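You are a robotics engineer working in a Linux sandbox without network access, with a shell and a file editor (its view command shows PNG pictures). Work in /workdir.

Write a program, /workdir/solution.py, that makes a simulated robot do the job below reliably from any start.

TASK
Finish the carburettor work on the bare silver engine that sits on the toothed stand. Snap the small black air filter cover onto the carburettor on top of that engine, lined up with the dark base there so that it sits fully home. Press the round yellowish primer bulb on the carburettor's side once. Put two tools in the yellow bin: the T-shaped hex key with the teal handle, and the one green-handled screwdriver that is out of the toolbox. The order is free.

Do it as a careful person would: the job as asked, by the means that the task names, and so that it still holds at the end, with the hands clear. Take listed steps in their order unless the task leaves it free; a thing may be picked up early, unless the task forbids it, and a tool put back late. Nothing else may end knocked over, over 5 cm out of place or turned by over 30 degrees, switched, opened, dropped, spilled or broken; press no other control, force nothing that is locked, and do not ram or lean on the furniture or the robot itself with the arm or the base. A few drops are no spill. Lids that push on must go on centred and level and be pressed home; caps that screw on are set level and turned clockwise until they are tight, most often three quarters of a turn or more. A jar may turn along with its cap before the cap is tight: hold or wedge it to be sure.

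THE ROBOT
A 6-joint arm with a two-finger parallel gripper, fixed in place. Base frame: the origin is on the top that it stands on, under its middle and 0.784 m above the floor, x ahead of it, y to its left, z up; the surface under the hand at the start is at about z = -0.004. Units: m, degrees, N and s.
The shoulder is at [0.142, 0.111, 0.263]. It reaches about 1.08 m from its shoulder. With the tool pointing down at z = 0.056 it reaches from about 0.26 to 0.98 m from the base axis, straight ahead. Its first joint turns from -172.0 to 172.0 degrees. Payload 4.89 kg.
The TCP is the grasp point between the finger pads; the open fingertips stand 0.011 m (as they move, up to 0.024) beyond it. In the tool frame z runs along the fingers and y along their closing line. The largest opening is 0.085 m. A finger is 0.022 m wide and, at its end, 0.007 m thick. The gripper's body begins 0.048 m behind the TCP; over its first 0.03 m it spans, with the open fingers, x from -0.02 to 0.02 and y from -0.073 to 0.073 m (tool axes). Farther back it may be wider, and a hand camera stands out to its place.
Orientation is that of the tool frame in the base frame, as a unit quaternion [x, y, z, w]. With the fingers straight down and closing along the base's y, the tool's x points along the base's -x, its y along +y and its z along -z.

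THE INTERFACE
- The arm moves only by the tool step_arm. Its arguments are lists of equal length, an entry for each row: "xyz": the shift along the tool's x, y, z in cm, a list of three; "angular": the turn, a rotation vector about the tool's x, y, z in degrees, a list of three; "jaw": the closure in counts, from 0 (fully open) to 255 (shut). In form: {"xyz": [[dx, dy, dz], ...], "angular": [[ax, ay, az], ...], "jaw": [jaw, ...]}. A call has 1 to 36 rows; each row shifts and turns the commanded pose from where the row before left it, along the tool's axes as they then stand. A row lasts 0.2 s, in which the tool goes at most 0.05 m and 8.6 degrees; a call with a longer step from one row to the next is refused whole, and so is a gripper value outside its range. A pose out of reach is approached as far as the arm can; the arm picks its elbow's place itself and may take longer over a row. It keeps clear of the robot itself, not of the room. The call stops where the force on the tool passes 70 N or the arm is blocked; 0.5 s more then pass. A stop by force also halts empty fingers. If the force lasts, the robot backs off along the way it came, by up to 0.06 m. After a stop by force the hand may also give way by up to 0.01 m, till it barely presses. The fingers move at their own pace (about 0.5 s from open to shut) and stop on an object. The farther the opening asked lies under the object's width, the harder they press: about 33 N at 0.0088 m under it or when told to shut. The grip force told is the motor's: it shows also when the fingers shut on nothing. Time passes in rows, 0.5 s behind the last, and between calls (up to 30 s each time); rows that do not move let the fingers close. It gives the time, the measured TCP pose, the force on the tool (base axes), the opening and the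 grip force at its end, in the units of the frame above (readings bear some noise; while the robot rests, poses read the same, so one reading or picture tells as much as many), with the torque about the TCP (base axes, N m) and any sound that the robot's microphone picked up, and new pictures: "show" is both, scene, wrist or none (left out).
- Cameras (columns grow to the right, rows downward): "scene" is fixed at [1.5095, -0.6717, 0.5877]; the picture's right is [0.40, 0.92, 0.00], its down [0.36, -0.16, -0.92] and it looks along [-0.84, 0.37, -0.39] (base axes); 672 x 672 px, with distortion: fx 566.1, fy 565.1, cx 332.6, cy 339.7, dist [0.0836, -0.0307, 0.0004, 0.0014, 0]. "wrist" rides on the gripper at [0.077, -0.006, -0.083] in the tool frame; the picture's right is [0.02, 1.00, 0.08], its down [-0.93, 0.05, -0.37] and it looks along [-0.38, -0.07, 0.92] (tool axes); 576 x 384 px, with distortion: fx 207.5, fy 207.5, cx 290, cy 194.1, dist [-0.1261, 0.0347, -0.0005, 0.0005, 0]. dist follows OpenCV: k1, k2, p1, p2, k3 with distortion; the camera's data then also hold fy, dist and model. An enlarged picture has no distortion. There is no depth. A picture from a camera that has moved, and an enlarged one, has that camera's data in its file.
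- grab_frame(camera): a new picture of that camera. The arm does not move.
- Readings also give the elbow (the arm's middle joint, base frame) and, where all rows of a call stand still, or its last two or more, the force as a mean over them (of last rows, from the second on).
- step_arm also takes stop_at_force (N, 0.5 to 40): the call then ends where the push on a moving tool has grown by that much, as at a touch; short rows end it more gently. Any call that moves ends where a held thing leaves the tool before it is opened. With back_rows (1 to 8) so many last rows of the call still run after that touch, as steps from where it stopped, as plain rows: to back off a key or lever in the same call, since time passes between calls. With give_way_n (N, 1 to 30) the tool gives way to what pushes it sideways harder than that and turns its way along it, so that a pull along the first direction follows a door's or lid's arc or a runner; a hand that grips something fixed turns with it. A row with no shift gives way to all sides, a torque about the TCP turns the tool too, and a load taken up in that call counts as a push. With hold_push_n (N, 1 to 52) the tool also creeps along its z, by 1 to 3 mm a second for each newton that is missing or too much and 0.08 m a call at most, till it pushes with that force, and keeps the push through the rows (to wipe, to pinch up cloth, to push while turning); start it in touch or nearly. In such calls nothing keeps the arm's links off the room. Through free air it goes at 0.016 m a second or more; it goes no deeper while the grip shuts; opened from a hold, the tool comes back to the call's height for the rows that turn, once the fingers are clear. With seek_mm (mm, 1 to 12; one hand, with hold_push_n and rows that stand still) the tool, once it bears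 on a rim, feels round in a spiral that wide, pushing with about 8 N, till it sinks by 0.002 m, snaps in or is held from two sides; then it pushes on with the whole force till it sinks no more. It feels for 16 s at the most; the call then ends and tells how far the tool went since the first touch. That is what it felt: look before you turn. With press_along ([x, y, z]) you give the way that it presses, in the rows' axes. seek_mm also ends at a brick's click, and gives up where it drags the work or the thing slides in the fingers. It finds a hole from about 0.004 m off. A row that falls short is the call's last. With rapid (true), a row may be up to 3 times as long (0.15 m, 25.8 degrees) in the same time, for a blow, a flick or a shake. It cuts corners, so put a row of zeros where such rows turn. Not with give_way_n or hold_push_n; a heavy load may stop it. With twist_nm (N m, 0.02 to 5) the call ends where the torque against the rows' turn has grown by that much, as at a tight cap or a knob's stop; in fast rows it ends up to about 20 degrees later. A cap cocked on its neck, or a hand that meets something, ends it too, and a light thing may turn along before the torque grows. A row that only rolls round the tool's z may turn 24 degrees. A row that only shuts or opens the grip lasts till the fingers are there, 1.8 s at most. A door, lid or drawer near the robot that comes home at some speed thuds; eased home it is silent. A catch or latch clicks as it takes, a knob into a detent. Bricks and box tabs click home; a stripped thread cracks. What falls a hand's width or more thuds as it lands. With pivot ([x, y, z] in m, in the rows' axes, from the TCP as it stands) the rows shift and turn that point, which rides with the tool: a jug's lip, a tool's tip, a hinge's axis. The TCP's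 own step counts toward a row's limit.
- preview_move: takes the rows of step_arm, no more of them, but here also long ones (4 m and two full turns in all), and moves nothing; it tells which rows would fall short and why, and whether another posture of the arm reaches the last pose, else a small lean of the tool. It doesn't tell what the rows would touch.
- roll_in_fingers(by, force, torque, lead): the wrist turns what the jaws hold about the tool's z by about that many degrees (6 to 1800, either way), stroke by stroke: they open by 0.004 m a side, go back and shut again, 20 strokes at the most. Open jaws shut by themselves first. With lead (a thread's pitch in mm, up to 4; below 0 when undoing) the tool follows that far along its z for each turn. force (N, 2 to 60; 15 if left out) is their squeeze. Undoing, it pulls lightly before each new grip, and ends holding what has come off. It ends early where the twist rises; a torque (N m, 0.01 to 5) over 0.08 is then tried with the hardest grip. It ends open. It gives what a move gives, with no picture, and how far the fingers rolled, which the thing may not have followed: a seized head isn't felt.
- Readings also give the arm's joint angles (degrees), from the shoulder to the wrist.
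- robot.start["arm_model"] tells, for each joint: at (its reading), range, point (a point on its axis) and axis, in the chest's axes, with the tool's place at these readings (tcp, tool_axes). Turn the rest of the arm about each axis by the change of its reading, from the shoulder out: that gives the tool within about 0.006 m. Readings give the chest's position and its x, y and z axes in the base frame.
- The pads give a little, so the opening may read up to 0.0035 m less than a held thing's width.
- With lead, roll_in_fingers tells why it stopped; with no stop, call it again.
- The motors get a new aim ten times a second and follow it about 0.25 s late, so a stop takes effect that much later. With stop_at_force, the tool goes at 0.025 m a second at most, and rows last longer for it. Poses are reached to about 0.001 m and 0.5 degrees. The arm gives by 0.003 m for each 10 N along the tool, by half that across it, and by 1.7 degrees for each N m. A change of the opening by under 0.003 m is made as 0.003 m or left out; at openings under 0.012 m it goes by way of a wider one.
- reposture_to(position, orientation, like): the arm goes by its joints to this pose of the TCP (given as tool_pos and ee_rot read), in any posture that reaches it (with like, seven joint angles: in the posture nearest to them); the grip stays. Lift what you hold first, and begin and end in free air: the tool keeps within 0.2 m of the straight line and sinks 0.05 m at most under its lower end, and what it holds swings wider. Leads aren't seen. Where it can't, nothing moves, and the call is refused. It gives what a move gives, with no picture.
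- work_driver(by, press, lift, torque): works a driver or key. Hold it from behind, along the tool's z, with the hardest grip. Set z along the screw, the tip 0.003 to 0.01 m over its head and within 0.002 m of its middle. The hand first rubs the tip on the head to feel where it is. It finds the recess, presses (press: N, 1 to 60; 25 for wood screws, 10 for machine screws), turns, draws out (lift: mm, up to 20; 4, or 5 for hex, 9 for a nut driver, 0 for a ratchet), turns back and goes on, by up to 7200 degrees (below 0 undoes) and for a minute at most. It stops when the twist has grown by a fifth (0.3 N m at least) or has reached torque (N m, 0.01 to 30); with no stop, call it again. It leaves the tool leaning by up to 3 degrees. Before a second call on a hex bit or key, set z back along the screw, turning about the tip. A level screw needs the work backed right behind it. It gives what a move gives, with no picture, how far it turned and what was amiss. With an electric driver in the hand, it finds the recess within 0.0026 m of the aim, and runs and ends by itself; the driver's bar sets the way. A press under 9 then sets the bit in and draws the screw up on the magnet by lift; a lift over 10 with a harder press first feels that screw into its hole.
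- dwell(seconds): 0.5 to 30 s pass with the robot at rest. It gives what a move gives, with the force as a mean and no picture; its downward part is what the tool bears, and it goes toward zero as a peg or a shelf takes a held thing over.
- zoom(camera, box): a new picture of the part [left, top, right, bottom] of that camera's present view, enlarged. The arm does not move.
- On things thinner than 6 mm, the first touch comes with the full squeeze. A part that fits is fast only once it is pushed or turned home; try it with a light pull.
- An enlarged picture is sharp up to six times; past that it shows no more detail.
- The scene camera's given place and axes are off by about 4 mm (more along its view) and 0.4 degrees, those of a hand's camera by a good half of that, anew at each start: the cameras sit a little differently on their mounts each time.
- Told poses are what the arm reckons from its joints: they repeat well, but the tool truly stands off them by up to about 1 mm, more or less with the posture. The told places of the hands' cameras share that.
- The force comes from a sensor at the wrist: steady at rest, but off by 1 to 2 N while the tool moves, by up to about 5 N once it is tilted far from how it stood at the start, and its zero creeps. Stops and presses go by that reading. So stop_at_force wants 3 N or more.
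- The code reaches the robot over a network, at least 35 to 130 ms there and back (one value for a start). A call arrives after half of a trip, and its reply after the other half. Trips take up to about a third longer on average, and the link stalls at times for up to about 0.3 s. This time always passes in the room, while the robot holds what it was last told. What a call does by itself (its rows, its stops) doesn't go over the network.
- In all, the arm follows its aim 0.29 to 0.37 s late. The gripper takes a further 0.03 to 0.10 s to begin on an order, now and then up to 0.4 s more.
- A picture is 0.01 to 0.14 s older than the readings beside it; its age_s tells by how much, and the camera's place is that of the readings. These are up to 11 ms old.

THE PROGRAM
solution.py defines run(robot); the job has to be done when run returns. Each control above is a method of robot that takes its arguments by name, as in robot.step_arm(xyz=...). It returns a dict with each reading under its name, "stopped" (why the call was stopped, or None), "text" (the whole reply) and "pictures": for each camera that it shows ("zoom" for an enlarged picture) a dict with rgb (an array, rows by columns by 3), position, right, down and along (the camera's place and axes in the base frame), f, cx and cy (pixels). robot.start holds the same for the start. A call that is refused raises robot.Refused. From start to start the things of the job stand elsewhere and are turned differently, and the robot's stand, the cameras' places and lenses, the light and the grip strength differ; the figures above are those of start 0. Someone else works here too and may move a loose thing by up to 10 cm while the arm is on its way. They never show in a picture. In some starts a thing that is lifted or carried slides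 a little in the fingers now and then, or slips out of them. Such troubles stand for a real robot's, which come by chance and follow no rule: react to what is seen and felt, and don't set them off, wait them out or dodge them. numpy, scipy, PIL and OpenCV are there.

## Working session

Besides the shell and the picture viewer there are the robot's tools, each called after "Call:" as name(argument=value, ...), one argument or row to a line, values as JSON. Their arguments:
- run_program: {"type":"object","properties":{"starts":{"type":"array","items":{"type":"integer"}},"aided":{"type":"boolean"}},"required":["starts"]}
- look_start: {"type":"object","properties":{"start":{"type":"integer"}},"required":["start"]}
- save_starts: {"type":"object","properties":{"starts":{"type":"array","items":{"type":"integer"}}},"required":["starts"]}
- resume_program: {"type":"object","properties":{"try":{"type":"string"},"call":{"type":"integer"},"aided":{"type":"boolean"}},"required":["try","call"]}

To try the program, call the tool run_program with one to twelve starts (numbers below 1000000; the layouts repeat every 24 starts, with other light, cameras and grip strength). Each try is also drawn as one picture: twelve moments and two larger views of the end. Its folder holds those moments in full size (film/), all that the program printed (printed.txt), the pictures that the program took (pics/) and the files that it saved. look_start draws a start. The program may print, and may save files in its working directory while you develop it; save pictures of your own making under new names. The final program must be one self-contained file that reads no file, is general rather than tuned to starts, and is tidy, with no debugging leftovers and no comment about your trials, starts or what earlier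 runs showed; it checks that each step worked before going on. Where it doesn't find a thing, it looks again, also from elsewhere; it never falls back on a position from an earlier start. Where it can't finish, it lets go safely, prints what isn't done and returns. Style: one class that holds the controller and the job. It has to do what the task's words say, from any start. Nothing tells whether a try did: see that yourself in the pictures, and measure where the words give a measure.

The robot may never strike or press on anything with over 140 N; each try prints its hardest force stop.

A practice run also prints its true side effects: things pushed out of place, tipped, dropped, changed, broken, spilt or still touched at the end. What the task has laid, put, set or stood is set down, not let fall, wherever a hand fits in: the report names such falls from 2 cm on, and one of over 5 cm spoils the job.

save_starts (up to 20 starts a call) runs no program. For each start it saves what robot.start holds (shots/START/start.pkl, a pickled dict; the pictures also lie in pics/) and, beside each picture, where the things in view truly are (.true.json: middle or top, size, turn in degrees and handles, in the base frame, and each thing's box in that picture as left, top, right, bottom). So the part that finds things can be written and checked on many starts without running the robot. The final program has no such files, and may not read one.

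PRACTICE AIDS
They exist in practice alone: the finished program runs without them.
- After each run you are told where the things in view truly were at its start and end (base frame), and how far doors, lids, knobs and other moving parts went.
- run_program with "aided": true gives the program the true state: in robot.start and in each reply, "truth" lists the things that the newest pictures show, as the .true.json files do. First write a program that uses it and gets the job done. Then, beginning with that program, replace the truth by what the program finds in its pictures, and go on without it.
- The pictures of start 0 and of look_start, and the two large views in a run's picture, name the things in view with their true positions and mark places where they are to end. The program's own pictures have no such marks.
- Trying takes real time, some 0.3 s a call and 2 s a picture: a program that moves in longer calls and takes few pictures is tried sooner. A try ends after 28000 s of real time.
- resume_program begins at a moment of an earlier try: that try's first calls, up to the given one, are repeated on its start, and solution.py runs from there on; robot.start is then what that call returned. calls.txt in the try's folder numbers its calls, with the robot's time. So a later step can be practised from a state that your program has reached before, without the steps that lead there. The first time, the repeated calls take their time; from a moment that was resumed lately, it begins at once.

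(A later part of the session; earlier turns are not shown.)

```bash
cd /workdir && ls && wc -l src/* && cat src/a_head.py src/b_vision.py
```

```text
bins.pkl
cv.py
dev.py
ed.py
explore_lib.py
lay.py
m.py
mk.sh
mont.py
mounts.pkl
pics
pl.pkl
pl.py
pl2.pkl
pl3.pkl
rect.py
rel.py
runs
shots
slips.py
solution.py
src
st.py
start0
t.py
t2.py
tr.py
trk.py
v
x1.py
x2.py
   61 src/a_head.py
  104 src/b_vision.py
  238 src/b_z_edges.py
  264 src/c_motion.py
  256 src/d_cam.py
  178 src/e_handle.py
  201 src/f_job.py
   60 src/x_collect.py
   36 src/y_log.py
    4 src/z_main.py
 1402 total
"""Carburettor job: two tools into the yellow bin, primer bulb pressed, filter cover snapped on."""
from types import SimpleNamespace

import cv2
import numpy as np
from scipy import ndimage
from scipy.optimize import least_squares, minimize
from scipy.spatial import cKDTree
from scipy.spatial.transform import Rotation

MM = 0.001
UP = np.array([0.0, 0.0, 1.0])
FLAT = np.array([1.0, 1.0, 0.0])
HOVER = 0.07  # height over a grip from which the last look is taken
SNUG = 0.005  # how much the fingers stay open for the last of the way down to a thing
RELEASE = 0.012  # how much the fingers open to let go
JOINT_SWEEP = np.array([0.8, 0.8, 0.5, 0.3, 0.25, 0.1])  # how far the hand moves for a radian of each joint


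# ---------------------------------------------------------------- geometry

def unit(v):
    return v / np.linalg.norm(v, axis=-1, keepdims=True)


def turn(vector):
    """Rotation matrix of a rotation vector."""
    return Rotation.from_rotvec(vector).as_matrix()


def about_z(angle):
    return turn(np.multiply.outer(angle, UP))


def hand_axes(yaw, pitch=0.0, roll=0.0):
    """Fingers down and the tool's x along yaw; then leaned about the tool's x and y."""
    return about_z(yaw) @ turn(np.multiply.outer(np.pi + roll, [1, 0, 0])) @ turn(np.multiply.outer(pitch, [0, 1, 0]))


def apart(a, b):
    """Distance as seen from above."""
    return np.hypot(a[..., 0] - b[..., 0], a[..., 1] - b[..., 1])


def heading(v):
    return np.arctan2(v[..., 1], v[..., 0])


def along_line(corners, step):
    """Evenly spaced points on a polyline."""
    corners = np.asarray(corners, float)
    run = np.r_[0, np.cumsum(np.linalg.norm(np.diff(corners, axis=0), axis=1))]
    at = np.linspace(0, run[-1], max(2, int(run[-1] / step) + 1))
    return np.stack([np.interp(at, run, column) for column in corners.T], axis=1)


def tip_reach(opening):
    """How far the fingertips stand beyond the TCP at this opening."""
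    return np.interp(opening / MM, [0, 18, 31, 45, 58, 72, 85], [23.4, 23.7, 22.9, 21.2, 18.9, 15, 10.5]) * MM


# ---------------------------------------------------------------- pictures

def make_view(picture):
    """A picture without lens distortion, with its camera's data."""
    rgb = np.ascontiguousarray(picture["rgb"], np.uint8)
    f, centre = picture["f"], np.array([picture["cx"], picture["cy"]])
    if picture.get("dist") is not None:
        lens = np.array([[f, 0, centre[0]], [0, picture.get("fy", f), centre[1]], [0, 0, 1]])
        plain = np.array([[f, 0, centre[0]], [0, f, centre[1]], [0, 0, 1]])
        rgb = cv2.undistort(rgb, lens, np.array(picture["dist"], float), None, plain)
    axes = np.array([picture["right"], picture["down"], picture["along"]], float).T
    return SimpleNamespace(rgb=rgb, f=f, centre=centre, pos=np.array(picture["position"], float), axes=axes,
                           open=np.ones(rgb.shape[:2], np.uint8))


def remounted(view, mount):
    """The view with its camera shifted by mount[:3] and turned by mount[3:], in its own axes."""
    return SimpleNamespace(**{**vars(view), "pos": view.pos + view.axes @ mount[:3], "axes": view.axes @ turn(mount[3:])})


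def coloured(rgb, colour):
    """Which pixels have a colour; that is a list of shades, each a range of hue and a least saturation."""
    hue, saturation, value = cv2.split(cv2.cvtColor(rgb.astype(np.float32), cv2.COLOR_RGB2HSV))
    shades = [(hue > low) & (hue < high) & (saturation > least) for low, high, least in colour]
    return np.any(shades, axis=0) & (saturation * value > 11)


def project(view, points):
    local = (points - view.pos) @ view.axes
    return view.f * local[..., :2] / np.maximum(local[..., 2:], 1e-3) + view.centre


def rays(view, pixels):
    flat = (np.asarray(pixels, float) - view.centre) / view.f
    return np.concatenate([flat, np.ones_like(flat[..., :1])], -1) @ view.axes.T


def on_level(view, pixels, height):
    """Where the pixels' rays meet a level plane."""
    ray = rays(view, pixels)
    return view.pos + ray * (height - view.pos[2]) / np.minimum(ray[..., 2:], -1e-3)


def sample(image, pixels, order=cv2.INTER_LINEAR):
    """The image at a 2-D array of pixel positions; zero outside it."""
    return cv2.remap(image, np.clip(pixels, -9, 9999).astype(np.float32), None, order)


def stereo(left, right):
    """A depth picture (zero where unknown) from two views a few centimetres apart, with its points."""
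    base = right.pos - left.pos
    x = unit(base)
    y = unit(np.cross(left.axes[:, 2], x))
    scan = SimpleNamespace(f=left.f, centre=left.centre, pos=left.pos, axes=np.stack([x, y, np.cross(x, y)], 1))
    rows, columns = np.indices(left.open.shape)
    ray = rays(scan, np.stack([columns, rows], -1))
    seen = [project(view, view.pos + ray) for view in (left, right)]
    images = [np.pad(sample(view.rgb, at), ((0, 0), (80, 0), (0, 0))) for view, at in zip((left, right), seen)]
    matcher = cv2.StereoSGBM_create(0, 80, 5, P1=300, P2=1500, disp12MaxDiff=1, preFilterCap=63, uniquenessRatio=20,
                                    speckleWindowSize=80, speckleRange=1, mode=cv2.STEREO_SGBM_MODE_HH)
    shift = matcher.compute(*images)[:, 80:] / 16
    free = [sample(view.open, at, cv2.INTER_NEAREST) > 0 for view, at in zip((left, right), seen)]
    good = (shift > 4) & (columns > shift + 2) & free[0] & free[1][rows, np.clip(columns - shift, 0, columns).astype(int)]
    good &= ndimage.maximum_filter(shift, 3) - ndimage.minimum_filter(np.where(good, shift, 99), 3) < 1.5
    scan.depth = np.where(good, left.f * np.linalg.norm(base) / np.maximum(shift, 1), 0).astype(np.float32)
    scan.nearest = ndimage.minimum_filter(np.where(good, scan.depth, 9), 3) % 9
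    scan.points = thinned(left.pos + ray[good] * scan.depth[good, None], 0.008, 3)
    scan.noise = 0.008 + 0.07 * ((scan.points - scan.pos) @ scan.axes[:, 2]) ** 2
    return scan


def thinned(points, cell, least=1):
    """The mean point of each cell that holds at least so many points."""
    keys = (np.floor(points / cell).astype(np.int64) + 4096) @ [2 ** 26, 2 ** 13, 1]
    _, index, count = np.unique(keys, return_inverse=True, return_counts=True)
    means = np.stack([np.bincount(index, column) for column in points.T], -1) / count[:, None]
    return means[count >= least]


def agreed(points, scans):
    """The points that the scans confirm rather than see through; near scans count most."""
    votes = np.zeros(len(points))
    for scan in scans:
        depth = (points - scan.pos) @ scan.axes[:, 2]
        pixels = np.round(project(scan, points)).astype(int)
        within = (depth > 0.1) & (pixels >= 0).all(1) & (pixels < scan.depth.shape[::-1]).all(1)
        column, row = pixels[within].T
        depth = depth[within]
        slack = 0.008 + 0.07 * depth ** 2
        met, passed = abs(scan.depth[row, column] - depth) < slack, scan.nearest[row, column] > depth + 1.5 * slack
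        votes[within] += (met - 1.5 * passed) / np.maximum(depth, 0.3) ** 2
    return points[votes > 0]


def standing(scans, table):
    """The points of what stands on the bench, without the specks that wrong matches leave."""
    everything, noise = np.vstack([scan.points for scan in scans]), np.hstack([scan.noise for scan in scans])
    points = agreed(thinned(everything[(everything[:, 2] > table + noise) & (noise < 0.15)], 0.007), scans)
    near = cKDTree(everything[:, :2]).query(points[:, :2], 16)[1]
    raised = np.average(everything[near, 2] > table + 0.01, weights=noise[near] ** -2, axis=1)
    points = points[(raised > 0.7) | (points[:, 2] > table + 0.05)]
    return points[cKDTree(points).query(points, [12])[0][:, 0] < 0.04]
```

```bash
cd /workdir && cat src/b_z_edges.py
```

```text
# ---------------------------------------------------------------- edge models

def loop(discs, z):
    """The closed outline round some discs (x, y, radius) at a height."""
    discs = np.array(discs, float)
    ways = about_z(np.linspace(0, 2 * np.pi, 97))[:, :2, 0]
    outer = discs[np.argmax(ways @ discs[:, :2].T + discs[:, 2], axis=1)]
    return np.c_[outer[:, :2] + outer[:, 2:] * ways, np.full(len(ways), z)]


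def frame(left, right, near, far, radius, z):
    """A rectangle with rounded corners."""
    return loop([(x, y, radius) for x in (left + radius, right - radius) for y in (near + radius, far - radius)], z)


def edges(lines, step=2.0):
    """Polylines in millimetres as short pieces (start, end) in metres."""
    runs = [along_line(line, step) * MM for line in lines]
    return np.concatenate([np.stack([run[:-1], run[1:]], 1) for run in runs])


def placed(model, pose):
    """Model points set at x, y, z and yaw."""
    cos, sin = np.cos(pose[3]), np.sin(pose[3])
    return model @ np.array([[cos, sin, 0], [-sin, cos, 0], [0, 0, 1]]) + pose[:3]


def edge_field(rgb, grain):
    """Edges as vectors at twice their angle, evened out over strong and weak contrast."""
    tone = cv2.GaussianBlur(np.log(rgb + np.float32(20)), (0, 0), grain)
    slope = (cv2.Sobel(tone, -1, 0, 1) - 1j * cv2.Sobel(tone, -1, 1, 0)) * grain / 8
    doubled = (slope * slope).mean(-1)
    power = abs(doubled)
    doubled /= np.sqrt((power + 1e-9) * (cv2.GaussianBlur(power, (0, 0), 4 * grain) + 0.012 ** 2))
    return np.dstack([doubled.real, doubled.imag]).astype(np.float32)


def edge_support(view, field, pieces):
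    """For each piece, how well the picture shows an edge along it."""
    ends = project(view, pieces)
    angle = 2 * heading(ends[:, 1] - ends[:, 0])
    seen = sample(field, ends.mean(1)[None])[0]
    return seen[:, 0] * np.cos(angle) + seen[:, 1] * np.sin(angle)


def climb(merit, start, steps):
    """The nearby values with the greatest merit, and that merit."""
    simplex = np.vstack([np.zeros(len(start)), np.eye(len(start))])
    best = minimize(lambda v: -merit(start + v * steps), simplex[0], method="Nelder-Mead",
                    options=dict(initial_simplex=simplex, xatol=0.03, fatol=1e-3, adaptive=True))
    return start + best.x * steps, -best.fun


def visible_edges(shape, view, place):
    """A shape's marks and the outline of its convex solids, as the view shows them."""
    seen = [project(view, place(solid * MM)).astype(np.float32) for solid in shape.solids]
    hulls = [cv2.convexHull(corners, returnPoints=False).ravel() for corners in seen]
    pieces = [shape.marks]
    for solid, hull in zip(shape.solids, hulls):
        outline = edges([solid[np.r_[hull, hull[0]]]], shape.step)
        middles = project(view, place(outline.mean(1))).tolist()
        depth = [[cv2.pointPolygonTest(corners[other], at, True) for at in middles] for corners, other in zip(seen, hulls)]
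        pieces.append(outline[np.max(depth, axis=0) < 0.6])
    pieces = np.concatenate(pieces)
    return pieces[sample(view.open, project(view, place(pieces.mean(1)))[None], cv2.INTER_NEAREST)[0] > 0]


def fit_edges(views, shape, place, values, steps, blurs):
    """Fit place(points, values) of a shape to the edges in the views, from coarse to fine (blurs in mm)."""
    merit = 0.0
    for blur in np.multiply(blurs, MM):
        terms = []
        for view in views:
            pieces = visible_edges(shape, view, lambda points: place(points, values))
            if len(pieces) > 20:
                grain = blur * view.f / np.linalg.norm(place(pieces, values).mean((0, 1)) - view.pos)
                terms.append((view, edge_field(view.rgb, max(0.7, grain)), pieces))
        if not terms:
            return values, 0.0
        values, merit = climb(lambda v: np.hstack([edge_support(view, field, place(pieces, v))
                                                   for view, field, pieces in terms]).mean(), values, np.multiply(steps, blur))
    return values, merit


def search_edges(views, pieces, around, reach, cell):
    """Poses of a flat edge model on the level of a point and within reach of it, the best first."""
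    size = int(np.linalg.norm(pieces[..., :2], axis=-1).max() / cell) + 2
    half = int(reach / cell) + size
    grid = around + cell * np.dstack([*np.mgrid[-half:half + 1, -half:half + 1][::-1], np.zeros([2 * half + 1] * 2)])
    field, weight = 0, 0.01
    for view in views:
        pixels = project(view, grid + pieces[..., 2].mean() * UP)
        soft = cv2.GaussianBlur(view.rgb, (0, 0), 0.4 * cell * view.f / np.linalg.norm(around - view.pos))
        free = cv2.erode(sample(view.open, pixels, cv2.INTER_NEAREST), np.ones((7, 7)))[..., None]
        field, weight = field + edge_field(sample(soft, pixels), 0.9) * free, weight + free
    field = cv2.GaussianBlur(field / weight ** 0.75, (0, 0), 0.7).astype(np.float32)
    merit = yaws = np.full([2 * (half - size) + 1] * 2, -1.0)
    for yaw in np.radians(np.arange(0, 360, 3 if size > 30 else 6)):
        ends = placed(pieces, np.array([0, 0, 0, yaw]))
        column, row = np.round(ends.mean(1)[:, :2] / cell + size).astype(int).T
        angle = 2 * heading(ends[:, 1] - ends[:, 0])
        stencil = np.zeros((2 * size + 1, 2 * size + 1, 2), np.float32)
        np.add.at(stencil, (row, column), np.c_[np.cos(angle), np.sin(angle)] / len(pieces))
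        match = cv2.matchTemplate(field, stencil, cv2.TM_CCORR)
        merit, yaws = np.maximum(merit, match), np.where(match > merit, yaw, yaws)
    peaks = np.argwhere((merit == ndimage.maximum_filter(merit, size)) & (merit > 0.1))
    peaks = sorted(map(tuple, peaks), key=lambda peak: -merit[peak])
    return [np.r_[grid[row + size, column + size], yaws[row, column]] for row, column in peaks[:6]]


def patches(view, kind, table):
    """Patches of a thing's colour and about its size, as (misfit, pose on the bench)."""
    mask = (coloured(view.rgb, kind.colour) * view.open).astype(np.uint8)
    _, labels, stats, _ = cv2.connectedComponentsWithStats(cv2.morphologyEx(mask, cv2.MORPH_CLOSE, np.ones((3, 3))))
    for label in np.flatnonzero(stats[1:, cv2.CC_STAT_AREA] >= 20) + 1:
        points = on_level(view, np.argwhere(labels == label)[:, ::-1], table + kind.patch[2])[:, :2]
        spread, axes = np.linalg.eigh(np.cov(points.T))
        misfit = np.hypot(*(np.log(np.sqrt(12 * abs(spread[::-1]) + 1e-9) / kind.patch[:2]) * [1.5, 1]))
        if misfit < 0.9:
            yield misfit, np.r_[points.mean(0), table, heading(axes[:, 0])]


# ---------------------------------------------------------------- the things
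# Each in its own frame, in millimetres. marks and solids are what a camera sees of it, balls the room that it
# takes; a grip is x, y, the tool's heading in degrees, the width between the fingers and a cost.

def profile(half, z):
    """Both sides of an outline that is mirrored about the x axis."""
    return edges([[(x, side * y, z) for x, y in half] for side in (1, -1)])


def block(*values):
    """All combinations of the values, one in each row."""
    return np.stack(np.meshgrid(*values, indexing="ij"), -1).reshape(-1, len(values)).astype(float)


SCREWS_AND_HOLES = SimpleNamespace(solids=[], marks=edges([
    loop([(4.6, 4.9, 4.5)], 0.4), loop([(21.6, 28.9, 4.5)], 0.4), loop([(13, 17, 5.6)], -1.5),
    frame(-6.3, 4.6, -33.6, -27.6, 0.5, -1), frame(11.8, 21.5, -29.6, -24.6, 0.5, -1)]))
BASE = SimpleNamespace(name="carburettor", height=288 * MM, solids=[], marks=np.concatenate([SCREWS_AND_HOLES.marks, edges([
    loop([(-18, -27, 11), (18, -27, 11), (18, 27, 11), (9.3, 18.6, 19), (-11.2, -0.2, 17.6)], 1), loop([(13, 17, 7.9)], -2)])]))
ENGINE = MM * np.vstack([
    block(np.linspace(-30, 30, 7), np.linspace(-39, 39, 9), (2, -20)),
    along_line([(-18, 73, -48), (-70, 62, -51), (-107, 42, -65), (-123, 20, -88), (-117, -14, -117), (-144, -23, -125)], 8),
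    *[along_line(frame(-58, 58, -82, 70, 15, z), 15) for z in range(-55, -150, -25)],
    *[along_line(loop([(20, 4, 88)], z), 15) for z in range(-150, -280, -25)]])
BULB_TIP = np.array([49.8, 16.8, -22]) * MM
BULB_STROKE = 6 * MM
SEAT = np.array([0, 0, 2 * MM, np.pi])  # the cover's pose on its base
AIMS = [(0, 0, 27), (0, 0, 30), (0, 0, 48), (0, 2, 35), (0, -2, 35), (2, 0, 35), (-2, 0, 35)]  # x, y and force of each push

SCREW = SimpleNamespace(solids=[], marks=edges([loop([(0, 0, 3.6)], 0), 2.3 * about_z(np.radians(range(0, 361, 60)))[..., 0]], 0.7),
                        place=np.array([0, -17.9, 31.3]) * MM)
COVER_PLAN = np.array([(side * x, y, 3) for x, y in [(28.5, 37.6), (26, 4), (17, -38.2)] for side in (1, -1)])
COVER = SimpleNamespace(
    name="air filter cover", marks=SCREW.marks + SCREW.place, step=2,
    solids=[np.vstack([loop(COVER_PLAN, 0), loop(COVER_PLAN, 11.2), loop(COVER_PLAN - [0, 0, 2], 13.2)])[::3],
            np.vstack([frame(-18, 18, -41.2, 38.8, 3, 13.4), frame(-18, 18, -23, 38.8, 3, 24.3),
                       frame(-16, 16, -23, 36.8, 1, 26.3)])[::3]],
    plan=edges([loop(COVER_PLAN, 10), loop([(0, -18.5, 7)], 25), *[[(x, -15, 22), (x, 36, 22)] for x in (-17, 17)]]),
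    balls=np.array([(side * x, y, 12, 12) for x, y in [(21, 31), (19, 16), (17, 1), (13, -15), (10, -31)] for side in (1, -1)]),
    grips=[(0, -8, 90, 57, 0), (0, -16, 90, 54, 0.3)], cant=0)

GREEN_OR_TEAL = [(95, 208, 0.2)]  # in the light of the yellow bin the two handles look alike
KEY = SimpleNamespace(
    name="hex key", colour=[(152, 208, 0.2)], patch=(0.072, 0.028, 0.009), solids=[],
    marks=profile([(-76, 0), (-76, 32), (-71, 40), (-60, 39), (-57, 33), (-53, 11), (-49, 5.5), (-42, 4.5), (-42, 2.2),
                   (75, 2.2), (75, 0)], 8),
    handle=block((-70, -62), range(-30, 31, 5), [9]),
    balls=np.vstack([block((-68, -63), range(-32, 33, 16), [9], [9]), block(range(-48, 73, 12), [0], [8], [5])]),
    grips=[(-28, 0, 0, 4, 0), (-66, 22, 90, 20, 0.6), (-66, -22, 90, 20, 0.6), (20, 0, 0, 4, 0.7), (58, 0, 0, 4, 1.1)], cant=16)

DRIVER = SimpleNamespace(
    name="screwdriver", colour=[(105, 162, 0.27)], patch=(0.058, 0.016, 0.009), solids=[],
    marks=profile([(-67, 0), (-66, 5), (-59, 9), (-22, 9), (-16, 6.5), (-11, 8.5), (-5, 8.5), (-1, 5), (-1, 2.4),
                   (66, 2.4), (66, 0)], 8),
    handle=block(range(-58, -5, 4), (-4, 4), [8]),
    balls=np.vstack([block(range(-58, -7, 10), [0], [9], [9]), block(range(4, 65, 12), [0], [8], [4])]),
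    grips=[(-35, 0, 0, 17, 0), (20, 0, 0, 4, 0.7), (45, 0, 0, 4, 1.1)], cant=16)

BIN = SimpleNamespace(
    name="yellow bin", colour=[(35, 66, 0.42), (29, 66, 0.6)], patch=(0.25, 0.17, 0.085), size=np.array([0.15, 0.24, 0.125]), floor=3 * MM,
    marks=np.zeros((0, 2, 3)), step=6, cant=32,
    solids=[wall * (1 - 0.04 * FLAT * (1 - wall[:, 2:] / 125)) for wall in (
        block((-75, 75), (-120, 120), (0, 70)), block((-75, 75), (110, 120), (0, 125)),
        block((-75, -66), (-120, 120), (0, 125)), block((66, 75), (-120, 120), (0, 125)))],
    walls=np.vstack([block((-72, 72), np.linspace(-117, 117, 36), np.linspace(8, 124, 18)),
                     block(np.linspace(-72, 72, 22), [117], np.linspace(8, 124, 18)),
                     block(np.linspace(-72, 72, 22), [-115], np.linspace(8, 70, 10)),
                     block((-65, 65), [-117], np.linspace(70, 124, 9)), block(np.linspace(-66, 66, 20), [107], [108])]))


def fit_base(view, guess):
    """The pose of the cover's base, and its merit. The rim comes in last, since it has several edges side by side."""
    ray = np.r_[unit(view.pos - guess[:3]), 0]
    rough = [fit_edges([view], SCREWS_AND_HOLES, placed, guess + nearer * MM * ray, [1, 1, 3, 25], [1.2, 0.5])[0]
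             for nearer in range(-20, 21, 10)]
    return max((fit_edges([view], BASE, placed, pose, [1, 1, 3, 25], [0.35]) for pose in rough), key=lambda fit: fit[1])


def yellow_depth(view, guess):
    """For each pixel, how far (m) it lies inside the outline of a yellow patch; glare within one counts as yellow."""
    mask = np.uint8(coloured(view.rgb, BIN.colour))
    outlines = [line for line in cv2.findContours(mask, cv2.RETR_EXTERNAL, cv2.CHAIN_APPROX_SIMPLE)[0] if cv2.contourArea(line) > 300]
    mask, hull = (cv2.drawContours(0 * mask, lines, -1, 1, cv2.FILLED) for lines in (outlines, list(map(cv2.convexHull, outlines))))
    glare = coloured(view.rgb, [(40, 75, 0.12)]) & (view.rgb[..., 1] > 200) | (view.rgb[..., 1] > 245) & (hull > 0)
    mask = np.uint8(ndimage.binary_fill_holes(mask | glare & cv2.dilate(hull, np.ones((7, 7)))))
    inside, outside = (cv2.distanceTransform(part, cv2.DIST_L2, 5) for part in (mask, 1 - mask))
    pixel = float(np.linalg.norm(guess[:3] + 0.1 * UP - view.pos) / view.f)
    return cv2.GaussianBlur(inside - outside + 0.5 - mask, (0, 0), 0.8) * pixel


def fit_bin(views, guess, size, give):
    """The bin's pose and size (free to differ by a share) from its outline, and the share of it that fits."""
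    depths = [yellow_depth(view, guess) for view in views]

    def place(points, v):
        return placed(points * np.exp(v[3:]) * size / BIN.size, np.r_[v[:2], guess[2], v[2]])

    def misses(v, outlines):
        off = [ndimage.map_coordinates(depth, project(view, place(outline, v)).T[::-1], order=1, mode="nearest")
               for view, depth, outline in zip(views, depths, outlines)]
        return np.hstack([*off, np.tile(v[3:] / give * 0.6 * MM, 8)])

    fits = []
    limit = np.repeat([np.inf, 3 * give], 3)
    for flip in np.radians([0, 90, 180, 270]):
        v = np.r_[guess[:2], guess[3] + flip, 0, 0, 0]
        for tolerance in (10, 4, 2, 1):
            outlines = [visible_edges(BIN, view, lambda points: place(points, v)).mean(1) for view in views]
            fit = least_squares(misses, v, args=(outlines,), loss="cauchy", f_scale=tolerance * MM,
                                x_scale=[1, 1, 10, 10, 10, 10], bounds=(-limit, limit), max_nfev=20)
            v = fit.x
        fits.append((np.exp(-(fit.fun / 0.002) ** 2).mean(), v))
    merit, v = max(fits, key=lambda fit: fit[0])
    return np.r_[v[:2], guess[2], v[2]], np.exp(v[3:]) * size, merit
```

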